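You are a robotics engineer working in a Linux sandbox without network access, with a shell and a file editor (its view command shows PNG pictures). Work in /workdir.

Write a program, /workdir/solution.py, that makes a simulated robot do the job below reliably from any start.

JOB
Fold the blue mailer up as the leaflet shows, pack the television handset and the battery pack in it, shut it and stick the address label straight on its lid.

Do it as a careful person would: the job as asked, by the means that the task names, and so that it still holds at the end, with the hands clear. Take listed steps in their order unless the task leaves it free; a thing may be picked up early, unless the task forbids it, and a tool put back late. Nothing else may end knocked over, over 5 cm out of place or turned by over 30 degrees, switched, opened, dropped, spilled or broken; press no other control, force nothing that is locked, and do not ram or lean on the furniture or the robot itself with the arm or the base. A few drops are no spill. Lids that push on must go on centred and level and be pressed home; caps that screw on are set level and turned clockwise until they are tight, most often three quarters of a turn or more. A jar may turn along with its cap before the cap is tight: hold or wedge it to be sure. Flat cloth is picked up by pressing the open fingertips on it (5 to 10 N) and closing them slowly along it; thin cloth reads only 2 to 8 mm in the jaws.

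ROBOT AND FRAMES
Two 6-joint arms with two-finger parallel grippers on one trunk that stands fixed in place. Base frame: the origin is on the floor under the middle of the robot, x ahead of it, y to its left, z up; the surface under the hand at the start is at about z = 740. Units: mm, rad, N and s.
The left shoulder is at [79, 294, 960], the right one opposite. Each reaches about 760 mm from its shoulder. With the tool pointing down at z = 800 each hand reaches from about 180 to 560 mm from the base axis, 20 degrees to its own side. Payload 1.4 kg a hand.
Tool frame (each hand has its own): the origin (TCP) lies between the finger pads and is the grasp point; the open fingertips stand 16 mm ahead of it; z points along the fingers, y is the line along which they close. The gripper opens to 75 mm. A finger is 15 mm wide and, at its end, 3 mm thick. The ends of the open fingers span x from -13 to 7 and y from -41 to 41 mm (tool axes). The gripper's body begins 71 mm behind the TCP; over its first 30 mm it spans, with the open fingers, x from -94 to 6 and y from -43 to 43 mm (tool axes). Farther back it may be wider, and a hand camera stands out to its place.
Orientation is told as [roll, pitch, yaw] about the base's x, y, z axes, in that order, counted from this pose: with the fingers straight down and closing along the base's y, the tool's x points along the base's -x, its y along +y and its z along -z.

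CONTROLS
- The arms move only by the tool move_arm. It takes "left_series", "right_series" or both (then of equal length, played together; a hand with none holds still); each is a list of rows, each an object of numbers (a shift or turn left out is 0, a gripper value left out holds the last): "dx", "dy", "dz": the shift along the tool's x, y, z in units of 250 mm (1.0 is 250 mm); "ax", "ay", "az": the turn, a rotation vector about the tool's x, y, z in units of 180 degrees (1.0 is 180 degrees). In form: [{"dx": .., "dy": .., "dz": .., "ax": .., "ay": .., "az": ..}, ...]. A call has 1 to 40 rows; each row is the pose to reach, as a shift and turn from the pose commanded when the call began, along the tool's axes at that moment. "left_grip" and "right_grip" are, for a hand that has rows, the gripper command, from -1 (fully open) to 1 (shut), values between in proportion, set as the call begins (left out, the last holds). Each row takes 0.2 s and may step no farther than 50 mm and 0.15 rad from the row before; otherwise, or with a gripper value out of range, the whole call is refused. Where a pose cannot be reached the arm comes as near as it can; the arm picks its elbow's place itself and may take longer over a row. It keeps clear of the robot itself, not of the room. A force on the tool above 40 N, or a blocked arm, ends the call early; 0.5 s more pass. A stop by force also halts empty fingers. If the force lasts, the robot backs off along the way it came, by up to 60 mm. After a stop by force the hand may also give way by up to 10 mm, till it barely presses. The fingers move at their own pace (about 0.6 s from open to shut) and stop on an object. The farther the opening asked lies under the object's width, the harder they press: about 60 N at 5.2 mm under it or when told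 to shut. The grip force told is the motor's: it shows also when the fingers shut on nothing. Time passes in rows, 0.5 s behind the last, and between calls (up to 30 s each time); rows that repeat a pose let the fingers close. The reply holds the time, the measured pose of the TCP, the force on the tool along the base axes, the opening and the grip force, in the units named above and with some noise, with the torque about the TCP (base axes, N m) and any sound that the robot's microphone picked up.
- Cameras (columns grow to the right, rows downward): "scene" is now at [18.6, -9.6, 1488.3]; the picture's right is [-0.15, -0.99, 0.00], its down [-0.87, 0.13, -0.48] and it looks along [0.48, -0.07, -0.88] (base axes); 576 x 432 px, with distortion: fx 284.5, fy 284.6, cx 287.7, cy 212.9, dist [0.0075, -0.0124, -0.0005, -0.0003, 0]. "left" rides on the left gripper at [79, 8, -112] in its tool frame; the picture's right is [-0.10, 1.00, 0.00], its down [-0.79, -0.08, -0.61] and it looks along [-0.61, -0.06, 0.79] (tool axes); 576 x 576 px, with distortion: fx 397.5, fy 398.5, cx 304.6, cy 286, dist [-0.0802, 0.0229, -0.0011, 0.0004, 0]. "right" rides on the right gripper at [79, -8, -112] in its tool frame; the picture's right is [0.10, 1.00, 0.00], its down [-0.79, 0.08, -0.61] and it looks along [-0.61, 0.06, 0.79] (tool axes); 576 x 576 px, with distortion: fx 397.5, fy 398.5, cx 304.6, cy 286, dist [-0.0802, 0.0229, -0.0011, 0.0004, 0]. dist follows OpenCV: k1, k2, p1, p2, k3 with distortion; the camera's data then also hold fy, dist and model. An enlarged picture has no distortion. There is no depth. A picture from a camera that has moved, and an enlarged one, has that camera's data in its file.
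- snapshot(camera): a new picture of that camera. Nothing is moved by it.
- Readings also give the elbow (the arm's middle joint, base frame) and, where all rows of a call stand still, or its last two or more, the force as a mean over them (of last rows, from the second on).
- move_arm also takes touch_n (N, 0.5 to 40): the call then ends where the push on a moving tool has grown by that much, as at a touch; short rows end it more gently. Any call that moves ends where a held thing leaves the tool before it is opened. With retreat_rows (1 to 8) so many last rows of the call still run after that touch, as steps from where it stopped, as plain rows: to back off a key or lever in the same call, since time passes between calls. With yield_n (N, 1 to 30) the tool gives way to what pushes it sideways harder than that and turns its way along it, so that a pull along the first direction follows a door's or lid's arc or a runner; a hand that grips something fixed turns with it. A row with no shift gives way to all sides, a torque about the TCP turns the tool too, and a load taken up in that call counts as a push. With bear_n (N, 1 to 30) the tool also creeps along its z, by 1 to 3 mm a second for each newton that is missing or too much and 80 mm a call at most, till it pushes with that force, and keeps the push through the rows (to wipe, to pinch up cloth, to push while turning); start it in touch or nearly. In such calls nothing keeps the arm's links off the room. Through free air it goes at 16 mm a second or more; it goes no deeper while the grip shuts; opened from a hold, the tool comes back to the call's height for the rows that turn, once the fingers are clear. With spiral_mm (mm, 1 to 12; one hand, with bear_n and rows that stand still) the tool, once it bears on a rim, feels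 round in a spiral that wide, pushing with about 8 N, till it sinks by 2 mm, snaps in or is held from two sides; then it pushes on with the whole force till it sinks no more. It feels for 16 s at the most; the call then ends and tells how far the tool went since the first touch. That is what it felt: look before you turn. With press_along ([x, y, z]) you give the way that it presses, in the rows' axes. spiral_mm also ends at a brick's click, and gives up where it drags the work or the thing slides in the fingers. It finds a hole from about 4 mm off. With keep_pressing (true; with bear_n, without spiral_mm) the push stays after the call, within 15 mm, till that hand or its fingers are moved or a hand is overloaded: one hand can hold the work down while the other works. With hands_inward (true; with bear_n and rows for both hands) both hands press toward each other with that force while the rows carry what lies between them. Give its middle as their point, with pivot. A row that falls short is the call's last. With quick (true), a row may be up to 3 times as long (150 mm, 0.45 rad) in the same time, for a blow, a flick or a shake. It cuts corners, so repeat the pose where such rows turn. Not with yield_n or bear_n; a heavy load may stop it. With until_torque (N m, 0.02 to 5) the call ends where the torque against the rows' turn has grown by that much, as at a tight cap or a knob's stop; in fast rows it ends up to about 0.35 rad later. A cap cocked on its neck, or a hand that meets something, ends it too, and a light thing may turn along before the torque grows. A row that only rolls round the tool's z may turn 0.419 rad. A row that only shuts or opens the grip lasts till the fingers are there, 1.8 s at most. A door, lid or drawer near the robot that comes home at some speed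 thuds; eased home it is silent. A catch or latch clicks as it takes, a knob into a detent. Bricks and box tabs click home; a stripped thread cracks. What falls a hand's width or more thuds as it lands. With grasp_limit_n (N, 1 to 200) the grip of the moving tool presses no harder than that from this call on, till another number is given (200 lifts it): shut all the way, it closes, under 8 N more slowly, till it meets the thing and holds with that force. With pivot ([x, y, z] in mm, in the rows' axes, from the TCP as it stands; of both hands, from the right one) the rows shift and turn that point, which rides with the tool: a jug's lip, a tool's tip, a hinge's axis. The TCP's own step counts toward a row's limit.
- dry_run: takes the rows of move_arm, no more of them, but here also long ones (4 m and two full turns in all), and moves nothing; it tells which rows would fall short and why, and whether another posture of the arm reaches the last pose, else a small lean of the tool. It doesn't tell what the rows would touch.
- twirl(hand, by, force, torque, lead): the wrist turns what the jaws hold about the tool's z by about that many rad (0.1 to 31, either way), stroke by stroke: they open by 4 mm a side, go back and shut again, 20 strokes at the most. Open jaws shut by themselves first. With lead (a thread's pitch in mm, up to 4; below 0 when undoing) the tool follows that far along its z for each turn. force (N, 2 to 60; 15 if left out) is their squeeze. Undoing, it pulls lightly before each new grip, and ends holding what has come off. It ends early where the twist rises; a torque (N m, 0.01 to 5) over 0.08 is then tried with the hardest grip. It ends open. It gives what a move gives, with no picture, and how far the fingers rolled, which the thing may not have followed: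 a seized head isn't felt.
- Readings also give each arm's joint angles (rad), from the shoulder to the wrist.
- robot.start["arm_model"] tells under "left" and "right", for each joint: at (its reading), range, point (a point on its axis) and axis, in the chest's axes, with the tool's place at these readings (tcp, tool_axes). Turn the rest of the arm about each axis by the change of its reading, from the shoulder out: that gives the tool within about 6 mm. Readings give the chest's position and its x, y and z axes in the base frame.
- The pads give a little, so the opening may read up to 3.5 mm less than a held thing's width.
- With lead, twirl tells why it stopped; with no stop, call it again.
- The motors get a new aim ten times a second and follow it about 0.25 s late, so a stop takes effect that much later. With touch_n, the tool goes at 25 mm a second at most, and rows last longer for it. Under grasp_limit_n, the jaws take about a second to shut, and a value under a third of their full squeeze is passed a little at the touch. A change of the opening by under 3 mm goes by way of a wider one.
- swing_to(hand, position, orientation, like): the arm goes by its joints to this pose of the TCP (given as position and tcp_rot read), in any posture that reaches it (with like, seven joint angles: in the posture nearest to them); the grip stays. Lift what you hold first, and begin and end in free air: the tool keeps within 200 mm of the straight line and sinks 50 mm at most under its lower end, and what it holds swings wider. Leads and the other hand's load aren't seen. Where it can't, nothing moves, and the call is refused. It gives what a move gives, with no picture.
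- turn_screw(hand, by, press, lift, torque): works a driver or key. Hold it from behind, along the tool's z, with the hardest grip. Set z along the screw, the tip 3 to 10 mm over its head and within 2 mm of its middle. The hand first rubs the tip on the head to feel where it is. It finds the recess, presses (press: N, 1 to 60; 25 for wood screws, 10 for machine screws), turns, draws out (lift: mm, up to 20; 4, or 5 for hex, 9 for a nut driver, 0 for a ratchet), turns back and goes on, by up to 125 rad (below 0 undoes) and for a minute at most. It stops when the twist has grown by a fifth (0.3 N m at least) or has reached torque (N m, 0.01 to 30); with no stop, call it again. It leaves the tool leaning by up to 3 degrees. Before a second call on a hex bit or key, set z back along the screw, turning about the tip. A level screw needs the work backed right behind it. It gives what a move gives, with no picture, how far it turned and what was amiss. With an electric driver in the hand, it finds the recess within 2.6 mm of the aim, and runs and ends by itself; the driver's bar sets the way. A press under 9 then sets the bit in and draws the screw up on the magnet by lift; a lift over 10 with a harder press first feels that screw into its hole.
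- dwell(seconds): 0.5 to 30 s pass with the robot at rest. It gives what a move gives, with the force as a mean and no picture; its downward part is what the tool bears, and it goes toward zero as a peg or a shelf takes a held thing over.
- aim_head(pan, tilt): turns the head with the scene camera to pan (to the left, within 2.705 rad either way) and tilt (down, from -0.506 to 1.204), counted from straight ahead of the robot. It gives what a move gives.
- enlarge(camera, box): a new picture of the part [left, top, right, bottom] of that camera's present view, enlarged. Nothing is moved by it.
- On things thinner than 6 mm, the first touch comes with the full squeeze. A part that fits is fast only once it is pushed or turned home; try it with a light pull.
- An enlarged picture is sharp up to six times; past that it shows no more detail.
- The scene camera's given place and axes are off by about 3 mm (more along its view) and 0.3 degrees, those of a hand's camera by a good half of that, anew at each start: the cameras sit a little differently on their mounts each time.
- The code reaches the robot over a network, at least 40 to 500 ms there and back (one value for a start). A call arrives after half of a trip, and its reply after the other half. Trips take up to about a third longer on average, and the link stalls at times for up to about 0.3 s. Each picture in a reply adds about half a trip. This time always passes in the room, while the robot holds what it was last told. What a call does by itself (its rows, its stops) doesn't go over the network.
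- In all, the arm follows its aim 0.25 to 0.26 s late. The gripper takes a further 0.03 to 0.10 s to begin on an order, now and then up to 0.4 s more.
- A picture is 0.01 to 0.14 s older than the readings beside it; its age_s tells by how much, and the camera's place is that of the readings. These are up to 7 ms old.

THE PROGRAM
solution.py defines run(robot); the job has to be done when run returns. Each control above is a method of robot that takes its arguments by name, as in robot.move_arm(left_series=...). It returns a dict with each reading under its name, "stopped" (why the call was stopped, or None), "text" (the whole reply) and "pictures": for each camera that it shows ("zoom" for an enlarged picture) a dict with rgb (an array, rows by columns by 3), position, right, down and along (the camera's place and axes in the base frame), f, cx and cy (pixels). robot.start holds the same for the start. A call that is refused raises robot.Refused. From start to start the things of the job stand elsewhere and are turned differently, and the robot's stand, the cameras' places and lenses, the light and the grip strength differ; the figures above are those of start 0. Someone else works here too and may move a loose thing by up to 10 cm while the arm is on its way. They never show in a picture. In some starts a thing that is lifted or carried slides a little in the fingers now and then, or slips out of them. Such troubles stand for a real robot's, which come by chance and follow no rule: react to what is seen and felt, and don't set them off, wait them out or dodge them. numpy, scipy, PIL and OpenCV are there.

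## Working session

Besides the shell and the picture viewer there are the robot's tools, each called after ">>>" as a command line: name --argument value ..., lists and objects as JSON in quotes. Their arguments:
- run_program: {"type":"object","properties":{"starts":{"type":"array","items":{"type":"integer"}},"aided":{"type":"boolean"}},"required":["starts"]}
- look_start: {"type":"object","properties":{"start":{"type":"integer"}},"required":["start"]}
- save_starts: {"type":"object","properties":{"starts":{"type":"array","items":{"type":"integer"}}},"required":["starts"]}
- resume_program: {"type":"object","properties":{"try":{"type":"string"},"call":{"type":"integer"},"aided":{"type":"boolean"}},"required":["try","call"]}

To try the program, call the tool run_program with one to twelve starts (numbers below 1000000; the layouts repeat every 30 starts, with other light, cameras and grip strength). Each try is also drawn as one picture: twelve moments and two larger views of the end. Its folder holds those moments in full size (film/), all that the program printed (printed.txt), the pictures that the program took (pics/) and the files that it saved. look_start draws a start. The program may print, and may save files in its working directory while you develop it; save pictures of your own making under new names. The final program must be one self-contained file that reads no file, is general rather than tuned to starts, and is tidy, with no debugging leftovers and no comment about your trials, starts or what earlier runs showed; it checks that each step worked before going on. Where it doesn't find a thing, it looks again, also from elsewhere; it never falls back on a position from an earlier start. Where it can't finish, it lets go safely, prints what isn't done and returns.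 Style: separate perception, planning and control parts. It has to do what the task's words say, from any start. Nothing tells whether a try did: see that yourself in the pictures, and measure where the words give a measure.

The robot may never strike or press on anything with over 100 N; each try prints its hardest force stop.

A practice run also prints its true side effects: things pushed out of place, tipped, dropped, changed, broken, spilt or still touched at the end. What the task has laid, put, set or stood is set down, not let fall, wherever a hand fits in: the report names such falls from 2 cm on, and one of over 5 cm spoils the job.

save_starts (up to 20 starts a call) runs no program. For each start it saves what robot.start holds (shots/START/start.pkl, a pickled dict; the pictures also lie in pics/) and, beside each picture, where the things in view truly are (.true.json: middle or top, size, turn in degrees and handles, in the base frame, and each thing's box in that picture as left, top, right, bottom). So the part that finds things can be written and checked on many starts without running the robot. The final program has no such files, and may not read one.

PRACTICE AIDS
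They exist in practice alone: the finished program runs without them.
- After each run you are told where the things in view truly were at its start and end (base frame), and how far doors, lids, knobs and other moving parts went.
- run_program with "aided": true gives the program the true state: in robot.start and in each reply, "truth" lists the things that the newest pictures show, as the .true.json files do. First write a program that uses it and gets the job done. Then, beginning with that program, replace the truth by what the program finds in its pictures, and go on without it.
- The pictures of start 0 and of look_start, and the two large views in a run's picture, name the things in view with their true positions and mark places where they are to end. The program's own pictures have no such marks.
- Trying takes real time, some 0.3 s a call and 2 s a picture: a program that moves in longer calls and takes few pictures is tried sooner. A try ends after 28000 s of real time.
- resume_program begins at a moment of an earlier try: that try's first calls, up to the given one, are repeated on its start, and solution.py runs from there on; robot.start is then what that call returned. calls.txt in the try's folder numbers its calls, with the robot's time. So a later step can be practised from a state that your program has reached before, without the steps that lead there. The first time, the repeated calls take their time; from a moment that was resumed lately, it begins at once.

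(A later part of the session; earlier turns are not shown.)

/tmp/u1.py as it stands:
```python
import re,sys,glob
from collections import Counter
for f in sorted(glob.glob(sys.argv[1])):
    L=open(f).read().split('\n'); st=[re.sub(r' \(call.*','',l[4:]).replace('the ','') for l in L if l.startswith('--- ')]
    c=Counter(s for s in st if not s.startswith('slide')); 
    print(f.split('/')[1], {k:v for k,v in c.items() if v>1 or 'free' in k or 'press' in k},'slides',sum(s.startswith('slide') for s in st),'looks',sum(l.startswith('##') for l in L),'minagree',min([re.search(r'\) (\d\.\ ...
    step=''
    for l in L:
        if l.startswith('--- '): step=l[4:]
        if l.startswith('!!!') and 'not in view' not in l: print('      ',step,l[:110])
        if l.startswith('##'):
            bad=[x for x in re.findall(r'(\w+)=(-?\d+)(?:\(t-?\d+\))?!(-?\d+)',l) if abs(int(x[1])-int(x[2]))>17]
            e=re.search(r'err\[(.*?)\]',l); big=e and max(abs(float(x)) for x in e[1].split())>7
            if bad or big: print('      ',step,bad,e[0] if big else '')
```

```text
ck 398 398
ck 414 414
ck 427 427
ck 453 453
ck 468 468
ck 488 488
ck 503 503
Trying to tuck the lid in: the right hand does not reach [361. -22. 901.].
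ck 513 513
Trying to tuck the lid in: the right hand does not reach [360. -18. 900.].
ck 523 523
Trying to tuck the lid in: the right hand does not reach [357. -15. 900.].
ck 533 533
Trying to tuck the lid in: the right hand does not reach [355.  -6. 900.].
ck 543 543
Trying to slide the mailer to tuck the lid in: the fingers missed the tray's wall.
Trying to slide the mailer to tuck the lid in: the fingers missed the tray's wall.
Trying to slide the mailer to tuck the lid in: the fingers missed the tray's wall.
Trying to slide the mailer to tuck the lid in: the fingers missed the tray's wall.
Trying to slide the mailer to tuck the lid in: the fingers missed the tray's wall.
Giving up, as the attempts to slide the mailer to tuck the lid in failed. Not done: shut it, label it.

start 46: the program ran to its end; ended at 1305 s after 566 calls; force stops 0; side effects: none; picture: runs/086_start46/film.png
truly, at the start (base frame, mm): blue mailer middle [440.0, -68.0, 741.0], turned -9.0 degrees; television handset middle [487.0, 359.0, 749.0], turned -2.0 degrees; blue mailer inside top [441.0, -64.0, 743.0], turned -9.0 degrees; battery pack middle [279.0, 207.0, 748.0], turned -132.0 degrees; address label middle [357.0, -322.0, 815.0], turned -121.0 degrees; blue mailer left front ear middle [310.0, -131.0, 741.0], turned to -0.0 degrees (shut 90.0, open 0.0); blue mailer left outer wall middle [313.0, -47.0, 741.0], turned to -0.0 degrees (shut 90.0, open 0.0); blue mailer left wall top middle [279.0, -42.0, 741.0], turned to 0.0 degrees (shut 90.0, open 0.0); blue mailer left inner wall middle [246.0, -37.0, 741.0], turned to 0.0 degrees (shut 90.0, open 0.0); blue mailer front wall middle [427.0, -151.0, 741.0], turned to 0.0 degrees (shut 90.0,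 open 0.0); blue mailer left lid wing middle [358.0, 115.0, 741.0], turned to 0.0 degrees (shut 90.0, open 0.0); blue mailer left back ear middle [336.0, 33.0, 741.0], turned to 0.0 degrees (shut 90.0, open 0.0); blue mailer lid middle [466.0, 98.0, 741.0], turned to -0.0 degrees (shut 90.0, open 0.0); blue mailer back wall middle [453.0, 16.0, 741.0], turned to -0.0 degrees (shut 90.0, open 0.0); label feeder middle [392.0, -342.0, 777.0], turned -121.0 degrees; blue mailer tuck flap middle [479.0, 176.0, 741.0], turned to -0.0 degrees (shut 90.0, open 0.0)
truly, at the end (base frame, mm): blue mailer middle [401.0, -4.0, 741.0], turned -87.0 degrees; television handset middle [430.0, 1.0, 752.0], turned -88.0 degrees; blue mailer inside top [405.0, -4.0, 743.0], turned -87.0 degrees; battery pack middle [386.0, -5.0, 751.0], turned -87.0 degrees; address label middle [357.0, -322.0, 815.0], turned -121.0 degrees; label feeder middle [392.0, -342.0, 777.0], turned -121.0 degrees; blue mailer left lid wing middle [394.0, 81.0, 815.0], turned to 93.1 degrees (shut 90.0, open 0.0); blue mailer left wall top middle [396.0, 91.0, 803.0], turned to 85.1 degrees (shut 90.0, open 0.0); blue mailer left front ear middle [362.0, 89.0, 773.0], turned to 89.5 degrees (shut 90.0, open 0.0); blue mailer right lid wing middle [404.0, -90.0, 815.0], turned to 92.7 degrees (shut 90.0, open 0.0); blue mailer right wall top middle [406.0, -99.0, 803.0], turned to 85.2 degrees (shut 90.0, open 0.0); blue mailer right front ear middle [373.0, -101.0, 773.0], turned to 89.5 degrees (shut 90.0, open 0.0); blue mailer left outer wall middle [396.0, 94.0, 772.0], turned to 89.5 degrees (shut 90.0, open 0.0); blue mailer left inner wall middle [396.0, 87.0, 773.0], turned to 94.2 degrees (shut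 90.0, open 0.0); blue mailer right outer wall middle [407.0, -102.0, 772.0], turned to 89.5 degrees (shut 90.0, open 0.0); blue mailer tuck flap middle [343.0, -7.0, 863.0], turned to 35.0 degrees (shut 90.0, open 0.0)
truly, parts that move: blue mailer left front ear turns from 90 (shut) to 0 (open) degrees: -0 at the start, -6.9 to 149.3 on the way, 89.5 at the end; blue mailer left outer wall turns from 90 (shut) to 0 (open) degrees: -0 at the start, -0.1 to 91.7 on the way, 89.5 at the end; blue mailer left wall top turns from 90 (shut) to 0 (open) degrees: 0 at the start, -0.2 to 89.6 on the way, 85.1 at the end; blue mailer left inner wall turns from 90 (shut) to 0 (open) degrees: 0 at the start, -0.1 to 110.8 on the way, 94.2 at the end; blue mailer front wall turns from 90 (shut) to 0 (open) degrees: 0 at the start, 0 to 138.2 on the way, 83.4 at the end; blue mailer left lid wing turns from 90 (shut) to 0 (open) degrees: 0 at the start, 0 to 162.9 on the way, 93.1 at the end; blue mailer left back ear turns from 90 (shut) to 0 (open) degrees: 0 at the start, -12.6 to 149.5 on the way, 89.5 at the end; blue mailer lid turns from 90 (shut) to 0 (open) degrees: -0 at the start, -60.6 to 88.6 on the way, 60.4 at the end
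ck flat 88
ck 100 100
ck 116 116
ck 149 149
ck 165 165
ck 182 182
ck 193 193
ck 217 217
ck 228 228
ck 252 252
ck 269 269
ck 315 315
ck 325 325
ck 342 342
ck 370 370
ck 387 387
ck 406 406
ck 425 425
ck 441 441
ck 454 454
ck 480 480
ck 493 493
ck 512 512
ck 527 527
ck 542 542
Trying to tuck the lid in: the right hand does not reach [378. -94. 915.].
ck 549 549
Trying to tuck the lid in: the right hand does not reach [378. -94. 915.].
ck 556 556
Trying to tuck the lid in: the right hand does not reach [378. -94. 915.].
ck 563 563
Giving up, as the attempts to tuck the lid in failed. Not done: shut it, label it.

start 48: the program ran to its end; ended at 1266 s after 590 calls; force stops 1, the hardest at 40 N; side effects: none; picture: runs/086_start48/film.png
truly, at the start (base frame, mm): blue mailer middle [432.0, -78.0, 741.0], turned 38.0 degrees; television handset middle [426.0, 359.0, 749.0], turned -77.0 degrees; blue mailer inside top [429.0, -75.0, 743.0], turned 38.0 degrees; battery pack middle [645.0, 282.0, 748.0], turned 160.0 degrees; address label middle [480.0, -360.0, 815.0], turned -54.0 degrees; blue mailer left outer wall middle [330.0, -157.0, 741.0], turned to -0.0 degrees (shut 90.0, open 0.0); blue mailer left back ear middle [287.0, -85.0, 741.0], turned to 0.0 degrees (shut 90.0, open 0.0); blue mailer left wall top middle [303.0, -178.0, 741.0], turned to 0.0 degrees (shut 90.0, open 0.0); blue mailer left inner wall middle [277.0, -198.0, 741.0], turned to 0.0 degrees (shut 90.0, open 0.0); blue mailer left front ear middle [389.0, -216.0, 741.0], turned to -0.0 degrees (shut 90.0, open 0.0); blue mailer left lid wing middle [243.0, -12.0, 741.0], turned to 0.0 degrees (shut 90.0, open 0.0); blue mailer back wall middle [380.0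, -11.0, 741.0], turned to -0.0 degrees (shut 90.0, open 0.0); blue mailer tuck flap middle [281.0, 117.0, 741.0], turned to -0.0 degrees (shut 90.0, open 0.0); blue mailer lid middle [329.0, 55.0, 741.0], turned to -0.0 degrees (shut 90.0, open 0.0); blue mailer right lid wing middle [415.0, 122.0, 741.0], turned to 0.0 degrees (shut 90.0, open 0.0); blue mailer front wall middle [483.0, -144.0, 741.0], turned to 0.0 degrees (shut 90.0, open 0.0)
truly, at the end (base frame, mm): blue mailer middle [401.0, -26.0, 741.0], turned -59.0 degrees; address label middle [413.0, -46.0, 802.0], turned -60.0 degrees; label feeder middle [513.0, -336.0, 777.0], turned -54.0 degrees; blue mailer right front ear middle [420.0, -125.0, 773.0], turned to 89.4 degrees (shut 90.0, open 0.0); blue mailer left wall top middle [352.0, 56.0, 803.0], turned to 84.0 degrees (shut 90.0, open 0.0); blue mailer right wall top middle [449.0, -108.0, 803.0], turned to 85.6 degrees (shut 90.0, open 0.0); blue mailer left outer wall middle [350.0, 59.0, 772.0], turned to 89.6 degrees (shut 90.0, open 0.0); blue mailer front wall middle [351.0, -55.0, 772.0], turned to 83.5 degrees (shut 90.0, open 0.0); blue mailer left inner wall middle [354.0, 53.0, 773.0], turned to 95.3 degrees (shut 90.0, open 0.0); blue mailer left lid wing middle [358.0, 49.0, 778.0], turned to 92.1 degrees (shut 90.0, open 0.0); blue mailer left front ear middle [323.0, 39.0, 773.0], turned to 89.4 degrees (shut 90.0, open 0.0); blue mailer right outer wall middle [451.0, -110.0, 772.0], turned to 89.6 degrees (shut 90.0, open 0.0); blue mailer right lid wing middle [445.0, -99.0, 778.0], turned to 93.3 degrees (shut 90.0, open 0.0); blue mailer tuck flap middle [356.0, -52.0, 771.0], turned to 88.1 degrees (shut 90.0, open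 0.0); blue mailer right inner wall middle [447.0, -104.0, 773.0], turned to 93.7 degrees (shut 90.0, open 0.0); blue mailer lid middle [401.0, -26.0, 800.0], turned to 91.3 degrees (shut 90.0, open 0.0)
truly, parts that move: blue mailer left outer wall turns from 90 (shut) to 0 (open) degrees: -0 at the start, -0.1 to 91.7 on the way, 89.6 at the end; blue mailer left back ear turns from 90 (shut) to 0 (open) degrees: 0 at the start, -12 to 149 on the way, 89.5 at the end; blue mailer left wall top turns from 90 (shut) to 0 (open) degrees: 0 at the start, 0 to 88.5 on the way, 84 at the end; blue mailer left inner wall turns from 90 (shut) to 0 (open) degrees: 0 at the start, 0 to 111.7 on the way, 95.3 at the end; blue mailer left front ear turns from 90 (shut) to 0 (open) degrees: -0 at the start, -10.1 to 150 on the way, 89.4 at the end; blue mailer left lid wing turns from 90 (shut) to 0 (open) degrees: 0 at the start, 0 to 164.1 on the way, 92.1 at the end; blue mailer back wall turns from 90 (shut) to 0 (open) degrees: -0 at the start, -0 to 145.7 on the way, 91.3 at the end; blue mailer tuck flap turns from 90 (shut) to 0 (open) degrees: -0 at the start, -1.4 to 110.3 on the way, 88.1 at the end
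Trying again: stopped in row 8 (right hand): the force on the tool passed its limit at 40 N (the readings are from after the stop); the commanded pose is now the measured one.
ck flat 115
ck 127 127
ck 143 143
ck 168 168
ck 184 184
ck 201 201
ck 212 212
ck 236 236
ck 247 247
ck 271 271
ck 288 288
ck 316 316
ck 333 333
ck 361 361
ck 378 378
ck 408 408
ck 427 427
ck 443 443
ck 456 456
ck 482 482
ck 495 495
ck 514 514
ck 529 529
ck 536 536
ck 580 580
ck 589 589
Done; the label is 1 degrees off straight.

start 49: the program ran to its end; ended at 1218 s after 604 calls; force stops 0; side effects: none; picture: runs/086_start49/film.png
truly, at the start (base frame, mm): blue mailer middle [344.0, -33.0, 741.0], turned -100.0 degrees; television handset middle [587.0, 404.0, 749.0], turned -23.0 degrees; blue mailer inside top [348.0, -34.0, 743.0], turned -100.0 degrees; battery pack middle [577.0, 236.0, 748.0], turned 178.0 degrees; address label middle [425.0, -299.0, 815.0], turned -80.0 degrees; blue mailer right outer wall middle [321.0, -160.0, 741.0], turned to -0.0 degrees (shut 90.0, open 0.0); blue mailer right front ear middle [241.0, -135.0, 741.0], turned to -0.0 degrees (shut 90.0, open 0.0); blue mailer front wall middle [261.0, -18.0, 741.0], turned to -0.0 degrees (shut 90.0, open 0.0); blue mailer right wall top middle [315.0, -194.0, 741.0], turned to 0.0 degrees (shut 90.0, open 0.0); blue mailer right back ear middle [405.0, -165.0, 741.0], turned to 0.0 degrees (shut 90.0, open 0.0); blue mailer back wall middle [427.0, -48.0, 741.0], turned to -0.0 degrees (shut 90.0, open 0.0); blue mailer right inner wall middle [310.0, -226.0, 741.0], turned to 0.0 degrees (shut 90.0, open 0.0); blue mailer left inner wall middle [379.0, 160.0, 741.0], turned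 to 0.0 degrees (shut 90.0, open 0.0); blue mailer left wall top middle [373.0, 127.0, 741.0], turned to 0.0 degrees (shut 90.0, open 0.0); blue mailer right lid wing middle [490.0, -171.0, 741.0], turned to 0.0 degrees (shut 90.0, open 0.0); blue mailer left front ear middle [283.0, 98.0, 741.0], turned to -0.0 degrees (shut 90.0, open 0.0)
truly, at the end (base frame, mm): blue mailer middle [399.0, -29.0, 741.0], turned -65.0 degrees; address label middle [406.0, -50.0, 802.0], turned -65.0 degrees; label feeder middle [465.0, -292.0, 777.0], turned -80.0 degrees; blue mailer right front ear middle [409.0, -130.0, 773.0], turned to 89.4 degrees (shut 90.0, open 0.0); blue mailer right wall top middle [439.0, -115.0, 803.0], turned to 83.8 degrees (shut 90.0, open 0.0); blue mailer left wall top middle [358.0, 57.0, 803.0], turned to 82.4 degrees (shut 90.0, open 0.0); blue mailer right outer wall middle [441.0, -118.0, 772.0], turned to 89.6 degrees (shut 90.0, open 0.0); blue mailer left outer wall middle [356.0, 60.0, 772.0], turned to 89.6 degrees (shut 90.0, open 0.0); blue mailer right lid wing middle [436.0, -106.0, 778.0], turned to 94.9 degrees (shut 90.0, open 0.0); blue mailer right inner wall middle [438.0, -112.0, 773.0], turned to 95.5 degrees (shut 90.0, open 0.0); blue mailer left inner wall middle [359.0, 53.0, 773.0], turned to 96.8 degrees (shut 90.0, open 0.0); blue mailer left front ear middle [327.0, 42.0, 773.0], turned to 89.4 degrees (shut 90.0, open 0.0); blue mailer front wall middle [347.0, -54.0, 772.0], turned to 83.3 degrees (shut 90.0, open 0.0); blue mailer left lid wing middle [362.0, 49.0, 778.0], turned to 91.9 degrees (shut 90.0, open 0.0); blue mailer tuck flap middle [352.0, -51.0, 771.0], turned to 88.1 degrees (shut 90.0, open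 0.0); blue mailer lid middle [399.0, -29.0, 800.0], turned to 91.3 degrees (shut 90.0, open 0.0)
truly, parts that move: blue mailer right outer wall turns from 90 (shut) to 0 (open) degrees: -0 at the start, -0.1 to 91.6 on the way, 89.6 at the end; blue mailer right front ear turns from 90 (shut) to 0 (open) degrees: -0 at the start, -8.3 to 149.9 on the way, 89.4 at the end; blue mailer front wall turns from 90 (shut) to 0 (open) degrees: -0 at the start, -0 to 138.9 on the way, 83.3 at the end; blue mailer right wall top turns from 90 (shut) to 0 (open) degrees: 0 at the start, 0 to 90.9 on the way, 83.8 at the end; blue mailer right back ear turns from 90 (shut) to 0 (open) degrees: 0 at the start, -27.9 to 149 on the way, 89.5 at the end; blue mailer back wall turns from 90 (shut) to 0 (open) degrees: -0 at the start, -0 to 147 on the way, 91.3 at the end; blue mailer right inner wall turns from 90 (shut) to 0 (open) degrees: 0 at the start, 0 to 113.6 on the way, 95.5 at the end; blue mailer left inner wall turns from 90 (shut) to 0 (open) degrees: 0 at the start, -0.1 to 110.8 on the way, 96.8 at the end
ck flat 67
ck 79 79
ck 95 95
ck 120 120
ck 136 136
ck 153 153
ck 164 164
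ck 188 188
ck 199 199
ck 223 223
ck 240 240
ck 292 292
ck 326 326
ck 343 343
ck 378 378
ck 406 406
ck 425 425
ck 444 444
ck 460 460
ck 473 473
ck 482 482
ck 508 508
ck 521 521
ck 540 540
ck 555 555
ck 562 562
ck 594 594
ck 603 603
Done; the label is 0 degrees off straight.

start 31: the program ran to its end; ended at 1210 s after 526 calls; force stops 0; side effects: none; picture: runs/086_start31/film.png
truly, at the start (base frame, mm): blue mailer middle [341.0, -84.0, 741.0], turned -100.0 degrees; television handset middle [296.0, 227.0, 749.0], turned 150.0 degrees; blue mailer inside top [345.0, -85.0, 743.0], turned -100.0 degrees; battery pack middle [430.0, 250.0, 748.0], turned -5.0 degrees; address label middle [335.0, -378.0, 815.0], turned -108.0 degrees; blue mailer left inner wall middle [373.0, 109.0, 741.0], turned to 0.0 degrees (shut 90.0, open 0.0); blue mailer left wall top middle [368.0, 76.0, 741.0], turned to 0.0 degrees (shut 90.0, open 0.0); blue mailer left front ear middle [279.0, 47.0, 741.0], turned to -0.0 degrees (shut 90.0, open 0.0); blue mailer left outer wall middle [362.0, 43.0, 741.0], turned to -0.0 degrees (shut 90.0, open 0.0); blue mailer left back ear middle [442.0, 19.0, 741.0], turned to 0.0 degrees (shut 90.0, open 0.0); blue mailer right outer wall middle [319.0, -211.0, 741.0], turned to -0.0 degrees (shut 90.0, open 0.0); blue mailer right front ear middle [239.0, -187.0, 741.0], turned to -0.0 degrees (shut 90.0, open 0.0); blue mailer right wall top middle [314.0, -245.0, 741.0], turned to 0.0 degrees (shut 90.0, open 0.0); blue mailer front wall middle [258.0, -70.0, 741.0], turned to 0.0 degrees (shut 90.0, open 0.0); blue mailer right inner wall middle [308.0, -278.0, 741.0], turned to 0.0 degrees (shut 90.0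, open 0.0); blue mailer right back ear middle [403.0, -215.0, 741.0], turned to 0.0 degrees (shut 90.0, open 0.0)
truly, at the end (base frame, mm): blue mailer middle [396.0, 1.0, 741.0], turned -93.0 degrees; address label middle [388.0, -28.0, 802.0], turned -95.0 degrees; label feeder middle [374.0, -391.0, 777.0], turned -108.0 degrees; blue mailer right wall top middle [391.0, -95.0, 803.0], turned to 86.3 degrees (shut 90.0, open 0.0); blue mailer left wall top middle [401.0, 96.0, 803.0], turned to 83.6 degrees (shut 90.0, open 0.0); blue mailer left front ear middle [367.0, 97.0, 773.0], turned to 89.4 degrees (shut 90.0, open 0.0); blue mailer right front ear middle [357.0, -93.0, 773.0], turned to 89.4 degrees (shut 90.0, open 0.0); blue mailer right outer wall middle [391.0, -98.0, 772.0], turned to 89.6 degrees (shut 90.0, open 0.0); blue mailer left outer wall middle [401.0, 99.0, 772.0], turned to 89.6 degrees (shut 90.0, open 0.0); blue mailer right inner wall middle [391.0, -91.0, 773.0], turned to 93.0 degrees (shut 90.0, open 0.0); blue mailer left inner wall middle [400.0, 92.0, 773.0], turned to 95.7 degrees (shut 90.0, open 0.0); blue mailer right lid wing middle [392.0, -85.0, 778.0], turned to 92.9 degrees (shut 90.0, open 0.0); blue mailer left lid wing middle [401.0, 87.0, 778.0], turned to 92.4 degrees (shut 90.0, open 0.0); blue mailer front wall middle [338.0, 3.0, 772.0], turned to 83.7 degrees (shut 90.0, open 0.0); blue mailer tuck flap middle [344.0, 3.0, 771.0], turned to 88.2 degrees (shut 90.0, open 0.0); blue mailer lid middle [396.0, 1.0, 800.0], turned to 91.3 degrees (shut 90.0, open 0.0)
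truly, parts that move: blue mailer left inner wall turns from 90 (shut) to 0 (open) degrees: 0 at the start, 0 to 110.3 on the way, 95.7 at the end; blue mailer left wall top turns from 90 (shut) to 0 (open) degrees: 0 at the start, -0.4 to 90.7 on the way, 83.6 at the end; blue mailer left front ear turns from 90 (shut) to 0 (open) degrees: -0 at the start, -9.4 to 149.3 on the way, 89.4 at the end; blue mailer left outer wall turns from 90 (shut) to 0 (open) degrees: -0 at the start, -0.1 to 91 on the way, 89.6 at the end; blue mailer left back ear turns from 90 (shut) to 0 (open) degrees: 0 at the start, -13.3 to 149 on the way, 89.5 at the end; blue mailer right outer wall turns from 90 (shut) to 0 (open) degrees: -0 at the start, -0.1 to 91.4 on the way, 89.6 at the end; blue mailer right front ear turns from 90 (shut) to 0 (open) degrees: -0 at the start, -9.4 to 150.5 on the way, 89.4 at the end; blue mailer right wall top turns from 90 (shut) to 0 (open) degrees: 0 at the start, 0 to 91.5 on the way, 86.3 at the end
ck flat 76
ck 88 88
ck 104 104
ck 132 132
ck 148 148
ck 161 161
ck 178 178
ck 189 189
ck 213 213
ck 224 224
ck 248 248
ck 265 265
ck 290 290
ck 307 307
ck 332 332
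ck 349 349
ck 368 368
ck 387 387
ck 403 403
ck 416 416
ck 442 442
ck 455 455
ck 474 474
ck 489 489
ck 496 496
ck 516 516
ck 525 525
Done; the label is 1 degrees off straight.

start 35: the program ran to its end; ended at 366 s after 189 calls; force stops 0; side effects: none; picture: runs/086_start35/film.png
truly, at the start (base frame, mm): blue mailer middle [468.0, -110.0, 741.0], turned -124.0 degrees; television handset middle [546.0, 149.0, 749.0], turned 46.0 degrees; blue mailer inside top [471.0, -112.0, 743.0], turned -124.0 degrees; battery pack middle [434.0, 174.0, 748.0], turned 87.0 degrees; address label middle [403.0, -470.0, 815.0], turned -95.0 degrees; blue mailer front wall middle [398.0, -63.0, 741.0], turned to 0.0 degrees (shut 90.0, open 0.0); blue mailer right inner wall middle [357.0, -272.0, 741.0], turned to 0.0 degrees (shut 90.0, open 0.0); blue mailer right wall top middle [376.0, -245.0, 741.0], turned to 0.0 degrees (shut 90.0, open 0.0); blue mailer right outer wall middle [395.0, -217.0, 741.0], turned to -0.0 degrees (shut 90.0, open 0.0); blue mailer right front ear middle [332.0, -162.0, 741.0], turned to -0.0 degrees (shut 90.0, open 0.0); blue mailer left front ear middle [465.0, 35.0, 741.0], turned to -0.0 degrees (shut 90.0, open 0.0); blue mailer right back ear middle [470.0, -255.0, 741.0], turned to 0.0 degrees (shut 90.0, open 0.0); label feeder middle [443.0, -473.0, 777.0], turned -95.0 degrees; blue mailer right lid wing middle [545.0, -295.0, 741.0], turned to 0.0 degrees (shut 90.0, open 0.0); blue mailer left outer wall middle [540.0, -3.0, 741.0], turned to -0.0 degrees (shut 90.0, open 0.0); blue mailer back wall middle [538.0, -158.0, 741.0], turned to -0.0 degrees (shut 90.0, open 0.0)
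truly, at the end (base frame, mm): blue mailer middle [304.0, 65.0, 742.0], turned -92.0 degrees; television handset middle [315.0, 377.0, 749.0], turned 0.0 degrees; blue mailer inside top [308.0, 65.0, 743.0], turned -92.0 degrees; battery pack middle [462.0, 385.0, 748.0], turned 91.0 degrees; address label middle [403.0, -470.0, 815.0], turned -95.0 degrees; blue mailer left inner wall middle [311.0, 261.0, 742.0], turned to 0.0 degrees (shut 90.0, open 0.0); blue mailer left wall top middle [310.0, 228.0, 742.0], turned to 0.5 degrees (shut 90.0, open 0.0); blue mailer left front ear middle [225.0, 186.0, 742.0], turned to 0.5 degrees (shut 90.0, open 0.0); blue mailer left outer wall middle [309.0, 194.0, 742.0], turned to 0.0 degrees (shut 90.0, open 0.0); blue mailer right inner wall middle [298.0, -131.0, 742.0], turned to -0.0 degrees (shut 90.0, open 0.0); label feeder middle [443.0, -473.0, 777.0], turned -95.0 degrees; blue mailer left back ear middle [391.0, 181.0, 742.0], turned to 0.2 degrees (shut 90.0, open 0.0); blue mailer right wall top middle [299.0, -98.0, 742.0], turned to 0.5 degrees (shut 90.0, open 0.0); blue mailer right outer wall middle [300.0, -64.0, 742.0], turned to 0.0 degrees (shut 90.0, open 0.0); blue mailer front wall middle [220.0, 68.0, 742.0], turned to 0.1 degrees (shut 90.0, open 0.0); blue mailer right front ear middle [217.0, -51.0, 742.0], turned to 0.2 degrees (shut 90.0, open 0.0)
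truly, parts that move: blue mailer front wall turns from 90 (shut) to 0 (open) degrees: 0 at the start, -5.9 to 0.1 on the way, 0.1 at the end; blue mailer right inner wall turns from 90 (shut) to 0 (open) degrees: 0 at the start, 0 to 0 on the way, -0 at the end; blue mailer right wall top turns from 90 (shut) to 0 (open) degrees: 0 at the start, 0 to 0.8 on the way, 0.5 at the end; blue mailer right outer wall turns from 90 (shut) to 0 (open) degrees: -0 at the start, -0.1 to 0.3 on the way, 0 at the end; blue mailer right front ear turns from 90 (shut) to 0 (open) degrees: -0 at the start, -0 to 0.3 on the way, 0.2 at the end; blue mailer left front ear turns from 90 (shut) to 0 (open) degrees: -0 at the start, -0 to 0.6 on the way, 0.5 at the end; blue mailer right back ear turns from 90 (shut) to 0 (open) degrees: 0 at the start, 0 to 0.4 on the way, 0.4 at the end; blue mailer right lid wing turns from 90 (shut) to 0 (open) degrees: 0 at the start, 0 to 100.8 on the way, 56.8 at the end
ck flat 79
Trying to raise a wing: an edge of the card keeps slipping off the finger.
ck 106 106
ck 122 122
ck 138 138
ck 154 154
ck 170 170
ck 186 186
Giving up, as the attempts to raise the lid failed. Not done: fold the tray, pack it, shut it, label it.

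start 39: the program ran to its end; ended at 1124 s after 550 calls; force stops 0; side effects: none; picture: runs/086_start39/film.png
truly, at the start (base frame, mm): blue mailer middle [277.0, -177.0, 741.0], turned -111.0 degrees; television handset middle [372.0, 304.0, 749.0], turned -107.0 degrees; blue mailer inside top [280.0, -179.0, 743.0], turned -111.0 degrees; battery pack middle [513.0, 99.0, 748.0], turned 63.0 degrees; address label middle [348.0, -474.0, 815.0], turned -86.0 degrees; blue mailer back wall middle [356.0, -208.0, 741.0], turned to -0.0 degrees (shut 90.0, open 0.0); blue mailer right back ear middle [311.0, -318.0, 741.0], turned to 0.0 degrees (shut 90.0, open 0.0); blue mailer right lid wing middle [393.0, -341.0, 741.0], turned to 0.0 degrees (shut 90.0, open 0.0); blue mailer lid middle [433.0, -239.0, 741.0], turned to -0.0 degrees (shut 90.0, open 0.0); blue mailer right outer wall middle [230.0, -298.0, 741.0], turned to -0.0 degrees (shut 90.0, open 0.0); blue mailer right wall top middle [217.0, -329.0, 741.0], turned to 0.0 degrees (shut 90.0, open 0.0); blue mailer tuck flap middle [506.0, -268.0, 741.0], turned to -0.0 degrees (shut 90.0, open 0.0); blue mailer right inner wall middle [205.0, -360.0, 741.0], turned to 0.0 degrees (shut 90.0, open 0.0); label feeder middle [388.0, -471.0, 777.0], turned -86.0 degrees; blue mailer left back ear middle [398.0, -97.0, 741.0], turned to 0.0 degrees (shut 90.0, open 0.0); blue mailer left lid wing middle [473.0, -137.0, 741.0], turned to 0.0 degrees (shut 90.0, open 0.0)
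truly, at the end (base frame, mm): blue mailer middle [393.0, -26.0, 741.0], turned -66.0 degrees; address label middle [402.0, -47.0, 802.0], turned -66.0 degrees; label feeder middle [388.0, -471.0, 777.0], turned -86.0 degrees; blue mailer right front ear middle [402.0, -127.0, 773.0], turned to 89.4 degrees (shut 90.0, open 0.0); blue mailer right wall top middle [432.0, -113.0, 803.0], turned to 88.4 degrees (shut 90.0, open 0.0); blue mailer left wall top middle [353.0, 61.0, 803.0], turned to 86.3 degrees (shut 90.0, open 0.0); blue mailer right outer wall middle [433.0, -116.0, 772.0], turned to 89.5 degrees (shut 90.0, open 0.0); blue mailer right lid wing middle [429.0, -104.0, 778.0], turned to 93.4 degrees (shut 90.0, open 0.0); blue mailer right inner wall middle [431.0, -109.0, 773.0], turned to 90.9 degrees (shut 90.0, open 0.0); blue mailer left outer wall middle [352.0, 64.0, 772.0], turned to 89.6 degrees (shut 90.0, open 0.0); blue mailer front wall middle [341.0, -50.0, 772.0], turned to 83.7 degrees (shut 90.0, open 0.0); blue mailer left front ear middle [323.0, 47.0, 773.0], turned to 89.4 degrees (shut 90.0, open 0.0); blue mailer left inner wall middle [355.0, 57.0, 773.0], turned to 93.0 degrees (shut 90.0, open 0.0); blue mailer left lid wing middle [358.0, 52.0, 778.0], turned to 92.7 degrees (shut 90.0, open 0.0); blue mailer tuck flap middle [346.0, -47.0, 771.0], turned to 88.2 degrees (shut 90.0, open 0.0); blue mailer lid middle [393.0, -26.0, 800.0], turned to 91.3 degrees (shut 90.0, open 0.0)
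truly, parts that move: blue mailer back wall turns from 90 (shut) to 0 (open) degrees: -0 at the start, -0 to 146.7 on the way, 91.3 at the end; blue mailer right back ear turns from 90 (shut) to 0 (open) degrees: 0 at the start, -27.9 to 148.9 on the way, 89.5 at the end; blue mailer right lid wing turns from 90 (shut) to 0 (open) degrees: 0 at the start, 0 to 165.5 on the way, 93.4 at the end; blue mailer lid turns from 90 (shut) to 0 (open) degrees: -0 at the start, -61 to 91.3 on the way, 91.3 at the end; blue mailer right outer wall turns from 90 (shut) to 0 (open) degrees: -0 at the start, -0.1 to 91.5 on the way, 89.5 at the end; blue mailer right wall top turns from 90 (shut) to 0 (open) degrees: 0 at the start, 0 to 89.1 on the way, 88.4 at the end; blue mailer tuck flap turns from 90 (shut) to 0 (open) degrees: -0 at the start, -0.7 to 110.8 on the way, 88.2 at the end; blue mailer right inner wall turns from 90 (shut) to 0 (open) degrees: 0 at the start, 0 to 110.4 on the way, 90.9 at the end
ck flat 85
ck 97 97
ck 113 113
Trying to fold the back wall: stopped in row 5 (right hand): the arm was blocked; the commanded pose is now the measured one.
ck 138 138
ck 155 155
ck 179 179
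ck 190 190
ck 214 214
ck 225 225
ck 249 249
ck 266 266
ck 297 297
ck 314 314
ck 342 342
ck 359 359
ck 378 378
ck 397 397
ck 413 413
ck 426 426
ck 452 452
ck 465 465
ck 484 484
ck 499 499
ck 508 508
ck 540 540
ck 549 549
Done; the label is 1 degrees off straight.

start 44: the program ran to its end; ended at 1172 s after 589 calls; force stops 1, the hardest at 42 N; side effects: none; picture: runs/086_start44/film.png
truly, at the start (base frame, mm): blue mailer middle [372.0, -99.0, 741.0], turned -68.0 degrees; television handset middle [350.0, 249.0, 749.0], turned -118.0 degrees; blue mailer inside top [375.0, -98.0, 743.0], turned -68.0 degrees; battery pack middle [458.0, 133.0, 748.0], turned -131.0 degrees; address label middle [327.0, -414.0, 815.0], turned -104.0 degrees; blue mailer left inner wall middle [298.0, 83.0, 741.0], turned to 0.0 degrees (shut 90.0, open 0.0); blue mailer left wall top middle [311.0, 52.0, 741.0], turned to 0.0 degrees (shut 90.0, open 0.0); blue mailer left outer wall middle [324.0, 20.0, 741.0], turned to -0.0 degrees (shut 90.0, open 0.0); blue mailer left front ear middle [250.0, -20.0, 741.0], turned to -0.0 degrees (shut 90.0, open 0.0); blue mailer right front ear middle [339.0, -240.0, 741.0], turned to -0.0 degrees (shut 90.0, open 0.0); blue mailer left back ear middle [404.0, 42.0, 741.0], turned to 0.0 degrees (shut 90.0, open 0.0); blue mailer right outer wall middle [420.0, -219.0, 741.0], turned to -0.0 degrees (shut 90.0, open 0.0); blue mailer front wall middle [294.0, -131.0, 741.0], turned to 0.0 degrees (shut 90.0, open 0.0); blue mailer right wall top middle [433.0, -250.0, 741.0], turned to 0.0 degrees (shut 90.0, open 0.0); blue mailer right inner wall middle [445.0, -281.0, 741.0], turned to 0.0 degrees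 (shut 90.0, open 0.0); label feeder middle [366.0, -424.0, 777.0], turned -104.0 degrees
truly, at the end (base frame, mm): blue mailer middle [402.0, 4.0, 741.0], turned -91.0 degrees; address label middle [208.0, -511.0, 740.0], turned 0.0 degrees; label feeder middle [366.0, -424.0, 777.0], turned -104.0 degrees; blue mailer left wall top middle [404.0, 99.0, 803.0], turned to 83.6 degrees (shut 90.0, open 0.0); blue mailer left front ear middle [370.0, 100.0, 773.0], turned to 89.4 degrees (shut 90.0, open 0.0); blue mailer right wall top middle [399.0, -91.0, 803.0], turned to 83.4 degrees (shut 90.0, open 0.0); blue mailer left outer wall middle [404.0, 103.0, 772.0], turned to 89.6 degrees (shut 90.0, open 0.0); blue mailer right front ear middle [366.0, -90.0, 773.0], turned to 89.4 degrees (shut 90.0, open 0.0); blue mailer left inner wall middle [404.0, 95.0, 773.0], turned to 95.7 degrees (shut 90.0, open 0.0); blue mailer left lid wing middle [405.0, 89.0, 778.0], turned to 94.1 degrees (shut 90.0, open 0.0); blue mailer right outer wall middle [399.0, -94.0, 772.0], turned to 89.6 degrees (shut 90.0, open 0.0); blue mailer right inner wall middle [399.0, -87.0, 773.0], turned to 95.9 degrees (shut 90.0, open 0.0); blue mailer right lid wing middle [401.0, -80.0, 778.0], turned to 96.3 degrees (shut 90.0, open 0.0); blue mailer front wall middle [344.0, 6.0, 772.0], turned to 83.5 degrees (shut 90.0, open 0.0); blue mailer lid middle [402.0, 4.0, 800.0], turned to 91.3 degrees (shut 90.0, open 0.0); blue mailer tuck flap middle [350.0, 5.0, 771.0], turned to 88.1 degrees (shut 90.0, open 0.0)
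truly, parts that move: blue mailer left inner wall turns from 90 (shut) to 0 (open) degrees: 0 at the start, 0 to 110.4 on the way, 95.7 at the end; blue mailer left wall top turns from 90 (shut) to 0 (open) degrees: 0 at the start, 0 to 89.1 on the way, 83.6 at the end; blue mailer left outer wall turns from 90 (shut) to 0 (open) degrees: -0 at the start, -0.1 to 91.7 on the way, 89.6 at the end; blue mailer left front ear turns from 90 (shut) to 0 (open) degrees: -0 at the start, -10.3 to 149.6 on the way, 89.4 at the end; blue mailer right front ear turns from 90 (shut) to 0 (open) degrees: -0 at the start, -10.3 to 150 on the way, 89.4 at the end; blue mailer left back ear turns from 90 (shut) to 0 (open) degrees: 0 at the start, -9.7 to 148.8 on the way, 89.5 at the end; blue mailer right outer wall turns from 90 (shut) to 0 (open) degrees: -0 at the start, -0.1 to 91.8 on the way, 89.6 at the end; blue mailer front wall turns from 90 (shut) to 0 (open) degrees: 0 at the start, 0 to 139.8 on the way, 83.5 at the end
ck flat 77
ck 89 89
ck 105 105
ck 134 134
ck 150 150
ck 161 161
ck 185 185
ck 196 196
ck 220 220
ck 237 237
ck 265 265
ck 282 282
ck 307 307
ck 324 324
ck 343 343
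ck 362 362
ck 378 378
ck 391 391
ck 400 400
ck 426 426
ck 439 439
ck 458 458
ck 473 473
ck 480 480
ck 502 502
Trying to find the label: the address label is not in view.
ck 523 523
Trying to find the label: the address label is not in view.
ck 544 544
Trying to find the label: the address label is not in view.
ck 565 565
Trying to find the label: the address label is not in view.
ck 586 586
Giving up, as the attempts to find the label failed. Not done: label it.
```

```bash
cd /workdir; python3 /tmp/u1.py 'runs/086_start*/log.txt' | cut -c1-230; echo; sed -n '/slide the mailer to crease the lid/,$p' runs/086_start45/log.txt | cut -c1-210 | head -48
```

```text
086_start31 {'fold back wall': 2, 'fold front wall': 2, 'free left back ear': 1, 'free right back ear': 1} slides 8 looks 34 minagree 0.92
086_start32 {'fold back wall': 2, 'free left back ear': 1, 'free right back ear': 1} slides 9 looks 34 minagree 0.97
086_start35 {'raise lid': 5} slides 0 looks 6 minagree 1.00
       raise a wing (call 79) !!! setback an edge of the card keeps slipping off the finger
086_start36 {'fold front wall': 2, 'free left back ear': 1, 'free right back ear': 1, 'press left wall home': 1} slides 8 looks 34 minagree 0.95
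086_start38 {'fold back wall': 2, 'fold front wall': 2, 'free left back ear': 1, 'free right back ear': 1, 'lock left wall': 2, 'pack television handset': 2} slides 8 looks 36 minagree 0.93
       pack the television handset (call 382) !!! setback stopped in row 10 (left hand): the held thing left the tool; the commanded pose is now the measure
086_start39 {'fold back wall': 2, 'free left back ear': 1, 'free right back ear': 1} slides 10 looks 35 minagree 0.95
       fold the back wall (call 121) !!! setback stopped in row 5 (right hand): the arm was blocked; the commanded pose is now the measured one
086_start42 {'fold back wall': 2, 'free left back ear': 1, 'free right back ear': 1, 'lock right wall': 3, 'tuck lid in': 2} slides 9 looks 37 minagree 0.95
086_start44 {'free left back ear': 1, 'free right back ear': 1, 'crease right wing': 2, 'find label': 5} slides 8 looks 36 minagree 0.94
       tuck the lid in (call 458) [('Lw', '67', '94')] 
       tuck the lid in (call 458) !!! wrong Lw
       find the label (call 473) [('Lw', '67', '94')] 
       find the label (call 473) !!! wrong Lw
       stick the label on (call 480) [('Lw', '67', '94')] 
       stick the label on (call 480) !!! wrong Lw
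       find the label (call 502) [('Lw', '66', '94')] 
       find the label (call 502) !!! wrong Lw
086_start45 {'fold back wall': 2, 'fold front wall': 2, 'free left back ear': 1, 'free right back ear': 1, 'tuck lid in': 5} slides 13 looks 45 minagree 0.96
       tuck the lid in (call 503) !!! setback the right hand does not reach [361. -22. 901.]
       tuck the lid in (call 513) !!! setback the right hand does not reach [360. -18. 900.]
       tuck the lid in (call 523) !!! setback the right hand does not reach [357. -15. 900.]
       tuck the lid in (call 533) !!! setback the right hand does not reach [355.  -6. 900.]
       slide the mailer to tuck the lid in (call 543) !!! setback the fingers missed the tray's wall
       slide the mailer to tuck the lid in (call 557) !!! setback the fingers missed the tray's wall
       slide the mailer to tuck the lid in (call 571) !!! setback the fingers missed the tray's wall
       slide the mailer to tuck the lid in (call 585) !!! setback the fingers missed the tray's wall
       slide the mailer to tuck the lid in (call 599) !!! setback the fingers missed the tray's wall
086_start46 {'fold back wall': 2, 'free left back ear': 1, 'free right back ear': 1, 'press right wall home': 1, 'tuck lid in': 5} slides 9 looks 36 minagree 0.96
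       tuck the lid in (call 542) !!! setback the right hand does not reach [378. -94. 915.]
       tuck the lid in (call 549) !!! setback the right hand does not reach [378. -94. 915.]
       tuck the lid in (call 556) !!! setback the right hand does not reach [378. -94. 915.]
086_start48 {'fold back wall': 2, 'free left back ear': 1, 'free right back ear': 1} slides 10 looks 35 minagree 0.96
        !!! setback stopped in row 8 (right hand): the force on the tool passed its limit at 40 N (the readings are fr
086_start49 {'fold back wall': 2, 'free left back ear': 1, 'free right back ear': 1, 'lock right wall': 2, 'crease right wing': 2} slides 9 looks 36 minagree 0.95

--- slide the mailer to crease the lid (call 468)
[469] slide_tray<bring_tray t=1160 |r[ 16 -36  38] P[-0.2  0.  -1.4] g9 box(385,3,-92,t0)
[473] settle<withdraw t=1168 Rfe=89 Ri=99
## (388,6,-92) 0.99 Lw=98
   inside [ 94. 111.]
--- crease the lid (call 476)
## (388,6,-92) 0.98 L=50 T=60 Rw=90 Lw=91
=== checkpoint 488 at call 488
--- tuck the lid in (call 488)
   NEAR {'right joint': (5, 17)}
[489] tuck_flap<work_through t=1215 |r[ 16 -22 162] P[ 0.3  0.2 -0.4] g56 box(384,3,-92,t0) B=91 L=49 T=60 Rt=82 Ri=97
   NEAR {'right joint': (6, 0)}
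[492] tuck_flap<work_through t=1224 |r[ 26 -19  93] P[-0.5  2.8 -2.4] g56 |l[-89  -9  61] P[ -1.4  -1.6 -15.5] g0 L=54 T=93 Lfe=90 Lt=85 Li=95
[493] tuck_flap<work_through t=1227 |r[ 26 -21  84] P[-0.6  1.7 -6. ] g56 L=60 T=96
[494] tuck_flap<work_through t=1228 |r[ 26 -21  86] P[ -0.6  -0.3 -11.2] g56
[496] tuck_flap<work_through t=1233 |r[ 26 -28  63] P[ -0.2   0.3 -13.3] g56 box(385,3,-92,t0) F=83 L=86 T=29 Lt=84
[497] tuck_flap<work_through t=1244 box(385,2,-92,t0) T=26
## (388,0,-90) 0.99 L=56 T=43 Rw=97 Lw=100
=== checkpoint 503 at call 503
--- tuck the lid in (call 503)
   NEAR {'right joint': (5, 19)}
[504] tuck_flap<work_through t=1260 |r[-33  30 171] P[-0.8  1.  -3.6] g56 box(385,-3,-91,t0) L=53 T=50 Lfe=89
!!! setback the right hand does not reach [361. -22. 901.]
[507] insist<recover t=1268 |l[-87  -6  71] P[-0.8 -0.1 -2.9] g14 L=49 Lfe=90 Lw=99 Lt=88 Li=93
[508] insist<recover t=1270 |l[-131  -21  130] P[ 1.   0.3 -0.2] g14 box(383,2,-90,t0) Lfe=89 Lw=95 Lt=86
   NEAR {'right joint': (5, 3)}
## (386,4,-90) 0.98 L=52 T=45
=== checkpoint 513 at call 513
--- tuck the lid in (call 513)
   NEAR {'right joint': (5, 18)}
[514] tuck_flap<work_through t=1284 |r[-21  14 162] P[-0.4  0.9 -0.6] g56
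!!! setback the right hand does not reach [360. -18. 900.]
[517] insist<recover t=1292 |l[-87  -8  71] P[-0.3 -0.3 -3.8] g14 L=46 Lfe=90 Lw=99 Lt=89 Li=92
[518] insist<recover t=1294 |l[-129  -21  132] P[ 0.1 -0.2 -0.1] g14 box(382,4,-90,t0) Lfe=89 Lw=95 Lt=88
   NEAR {'right joint': (5, 3)}
## (384,7,-89) 0.98 L=48 T=47 Lw=102!95
=== checkpoint 523 at call 523
--- tuck the lid in (call 523)
   NEAR {'right joint': (5, 19)}
[524] tuck_flap<work_through t=1308 |r[-16  11 161] P[-0.5  0.8 -1. ] g56
!!! setback the right hand does not reach [357. -15. 900.]
[527] insist<recover t=1316 |l[-86  -8  71] P[-0.1  0.3 -2.9] g14 L=44 Lfe=90 Lw=98 Lt=89 Li=91
[528] insist<recover t=1318 |l[-129  -23  130] P[ 0.2 -0.4 -0.5] g14 box(378,14,-88,t0) Lfe=89 Lw=95 Lt=88
   NEAR {'right joint': (5, 3)}
## (381,17,-88) 0.98 L=47 T=47 Lw=101!95
=== checkpoint 533 at call 533
--- tuck the lid in (call 533)
   NEAR {'right joint': (5, 20)}
```

```bash
cd /workdir; sed -n '/--- crease the lid/,$p' runs/086_start46/log.txt | cut -c1-210 | head -40; echo ======; sed -n '/--- raise a wing/,$p' runs/086_start35/log.txt | cut -c1-210 | head -48
```

```text
--- crease the lid (call 500)
## (388,7,-91) 0.99 L=49 Rw=90
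=== checkpoint 512 at call 512
--- tuck the lid in (call 512)
[513] tuck_flap<work_through t=1192 |r[ 21 -25 160] P[0.3 0.1 0.4] g56 box(391,3,-92,t0) B=91 L=48 Rfe=89 Rt=85 Ri=94
[516] tuck_flap<work_through t=1201 |r[ 23 -18  92] P[-0.1  2.6 -0.8] g56 L=58 T=95 Lfe=90 Lt=86 Li=95
[517] tuck_flap<work_through t=1204 |r[ 23 -21  86] P[-0.4  2.  -6.3] g56 L=60 T=96
[518] tuck_flap<work_through t=1205 |r[ 23 -19  87] P[ -0.2  -0.4 -10.9] g56
[520] tuck_flap<work_through t=1210 |r[ 23 -19  85] P[ -0.3   1.  -20.6] g56 F=83 L=61 T=95 Lt=85 Li=94
[521] tuck_flap<work_through t=1221 L=62
## (394,6,-89) 0.99 L=49 T=65
=== checkpoint 527 at call 527
--- tuck the lid in (call 527)
[528] tuck_flap<work_through t=1236 |r[ 21 -26 161] P[ 0.4  0.2 -0.7] g56 box(396,2,-90,t0) B=90 L=48 T=65 Rfe=90
[531] tuck_flap<work_through t=1245 |r[ 24 -19  94] P[-0.2  2.6 -1.7] g56 L=59 T=92 Lfe=91
[532] tuck_flap<work_through t=1247 |r[ 24 -22  86] P[-0.4  2.2 -6.2] g56 L=62 T=93
[533] tuck_flap<work_through t=1249 |r[ 23 -28  73] P[-0.2  0.1 -5.9] g56 L=81 T=58 Lfe=90 Lw=95 Lt=86
[535] tuck_flap<work_through t=1254 |r[ 23 -29  64] P[  0.1   0.5 -13.8] g56 L=88 T=18 Lw=93 Lt=85
[536] tuck_flap<work_through t=1264 L=89 T=12
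## (399,0,-86) 0.99 L=56 T=30 Rw=96
=== checkpoint 542 at call 542
--- tuck the lid in (call 542)
!!! setback the right hand does not reach [378. -94. 915.]
[543] insist<recover t=1276 |r[222 -61 127] P[0.2 0.2 0.1] g14 box(401,-4,-87,t0)
[544] insist<recover t=1278 |l[-217  -31  131] P[ 0.1  0.1 -0.1] g14
## (399,0,-86) 0.99 L=56 T=30
=== checkpoint 549 at call 549
--- tuck the lid in (call 549)
!!! setback the right hand does not reach [378. -94. 915.]
[550] insist<recover t=1284 |r[226 -53 132] P[0.1 0.2 0.1] g14
[551] insist<recover t=1286 |l[-210  -24  129] P[-0.1 -0.   0.2] g14
## (399,0,-86) 0.99 L=56 T=30
=== checkpoint 556 at call 556
--- tuck the lid in (call 556)
!!! setback the right hand does not reach [378. -94. 915.]
[557] insist<recover t=1293 |r[226 -58 128] P[ 0.2 -0.3  0.3] g14
[558] insist<recover t=1294 |l[-211  -27  129] P[-0.   0.   0.2] g14
## (399,0,-86) 0.99 L=56 T=30
=== checkpoint 563 at call 563
[564] insist<recover t=1301 |r[227 -54 129] P[ 0.  -0.1  0. ] g14
======
--- raise a wing (call 79)
[83] pry<open_wing t=124 |r[145 177  -2] P[-8.7  0.4 -3.4] g0 |l[-60 171   1] P[  5.3  -0.  -14.8] g0
[84] pry<open_wing t=129 |r[106 180  43] P[ 0.2 -0.2  0.2] g0 |l[-61 171   0] P[  1.8  -0.  -14.9] g0 Rw=14
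[85] pry<open_wing t=130 |r[158 175  13] P[0.3 0.4 1.6] g0
[87] pry<open_wing t=136 |r[146 175  -2] P[-8.7  0.8 -4. ] g0 |l[-60 171   1] P[  5.3  -0.1 -15.3] g0
[88] pry<open_wing t=141 |r[112 179  40] P[-0.6 -0.1  0.3] g0 |l[-61 171   0] P[  1.8  -0.2 -15.2] g0 Rw=77
[89] pry<open_wing t=142 |r[158 176  12] P[-0.   0.4  1.6] g0 Rw=44
[91] pry<open_wing t=148 |r[ 96 182   5] P[-2.4  0.6 -1.6] g0 |l[-60 171   1] P[  5.3  -0.  -15.9] g0 Rw=100
[92] pry<open_wing t=153 |r[110 181  41] P[-0.4 -0.2 -0.1] g0 |l[-61 171   0] P[  1.9   0.1 -15.7] g0 Rw=79
[93] pry<open_wing t=154 |r[161 174  11] P[0.  0.3 2.4] g0 Rw=54
[95] pry<open_wing t=160 |r[ 97 180   1] P[-1.8  0.6 -1.1] g0 |l[-59 171   1] P[  5.2  -0.1 -15.7] g0 Rw=101
[96] pry<open_wing t=165 |r[109 181  41] P[-0.2 -0.2 -0.1] g0 |l[-61 171   0] P[  1.8  -0.1 -15.6] g0 Rw=80
[97] pry<open_wing t=166 |r[158 175  13] P[0.1 0.3 1.7] g0 Rw=56
!!! setback an edge of the card keeps slipping off the finger
[98] insist<recover t=167 |r[156 175  13] P[ 0.1  0.  -0.3] g14
[99] insist<recover t=170 |r[159 167 130] P[ 0.1  0.1 -0.1] g14
[100] insist<recover t=171 |l[-55 173   4] P[-1.   0.1 -1.2] g14 box(305,65,-92,t0)
[101] insist<recover t=174 |l[-82 149 131] P[-0.4 -0.1 -0.7] g14 box(304,65,-92,t0)
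## (307,61,-94) 1.00 F=8 Rw=62
=== checkpoint 106 at call 106
--- raise the lid (call 106)
[111] raise_lid<work_through t=197 |r[106   1  97] P[ 1.6 -0.5  1.5] g0
[112] raise_lid<work_through t=201
[113] raise_lid<work_through t=202 |r[103  64 119] P[1.  0.4 0.8] g0
## (307,61,-94) 1.00 B=-2 L=2 Rw=61
=== checkpoint 122 at call 122
--- raise the lid (call 122)
[127] raise_lid<work_through t=233 |r[106   0  97] P[ 1.9 -0.5  2. ] g0
[128] raise_lid<work_through t=237
[129] raise_lid<work_through t=238 |r[102  65 118] P[ 2.2 -0.   1.3] g0 Rw=56
## (307,61,-94) 1.00 B=-2 L=2 Rw=61
=== checkpoint 138 at call 138
--- raise the lid (call 138)
[143] raise_lid<work_through t=269 |r[107   1  98] P[ 0.1 -0.4 -0.1] g0
[144] raise_lid<work_through t=272
[145] raise_lid<work_through t=273 |r[106  66 116] P[-2.3  0.9 -2. ] g0 Rw=56
## (307,61,-94) 1.00 B=-1 L=0 Rw=61
=== checkpoint 154 at call 154
--- raise the lid (call 154)
[159] raise_lid<work_through t=305 |r[108   1  97] P[-1.6 -0.1 -0.8] g0
[160] raise_lid<work_through t=309
[161] raise_lid<work_through t=310 |r[104  69 117] P[-2.   1.1 -1.3] g0 Rw=57
## (307,61,-94) 1.00 B=-1 L=0 Rw=61
=== checkpoint 170 at call 170
--- raise the lid (call 170)
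[175] raise_lid<work_through t=341 |r[106   2  96] P[ 2.5 -0.8  2.6] g0
[176] raise_lid<work_through t=345
[177] raise_lid<work_through t=346 |r[103  67 117] P[1.2 0.3 0.7] g0
```

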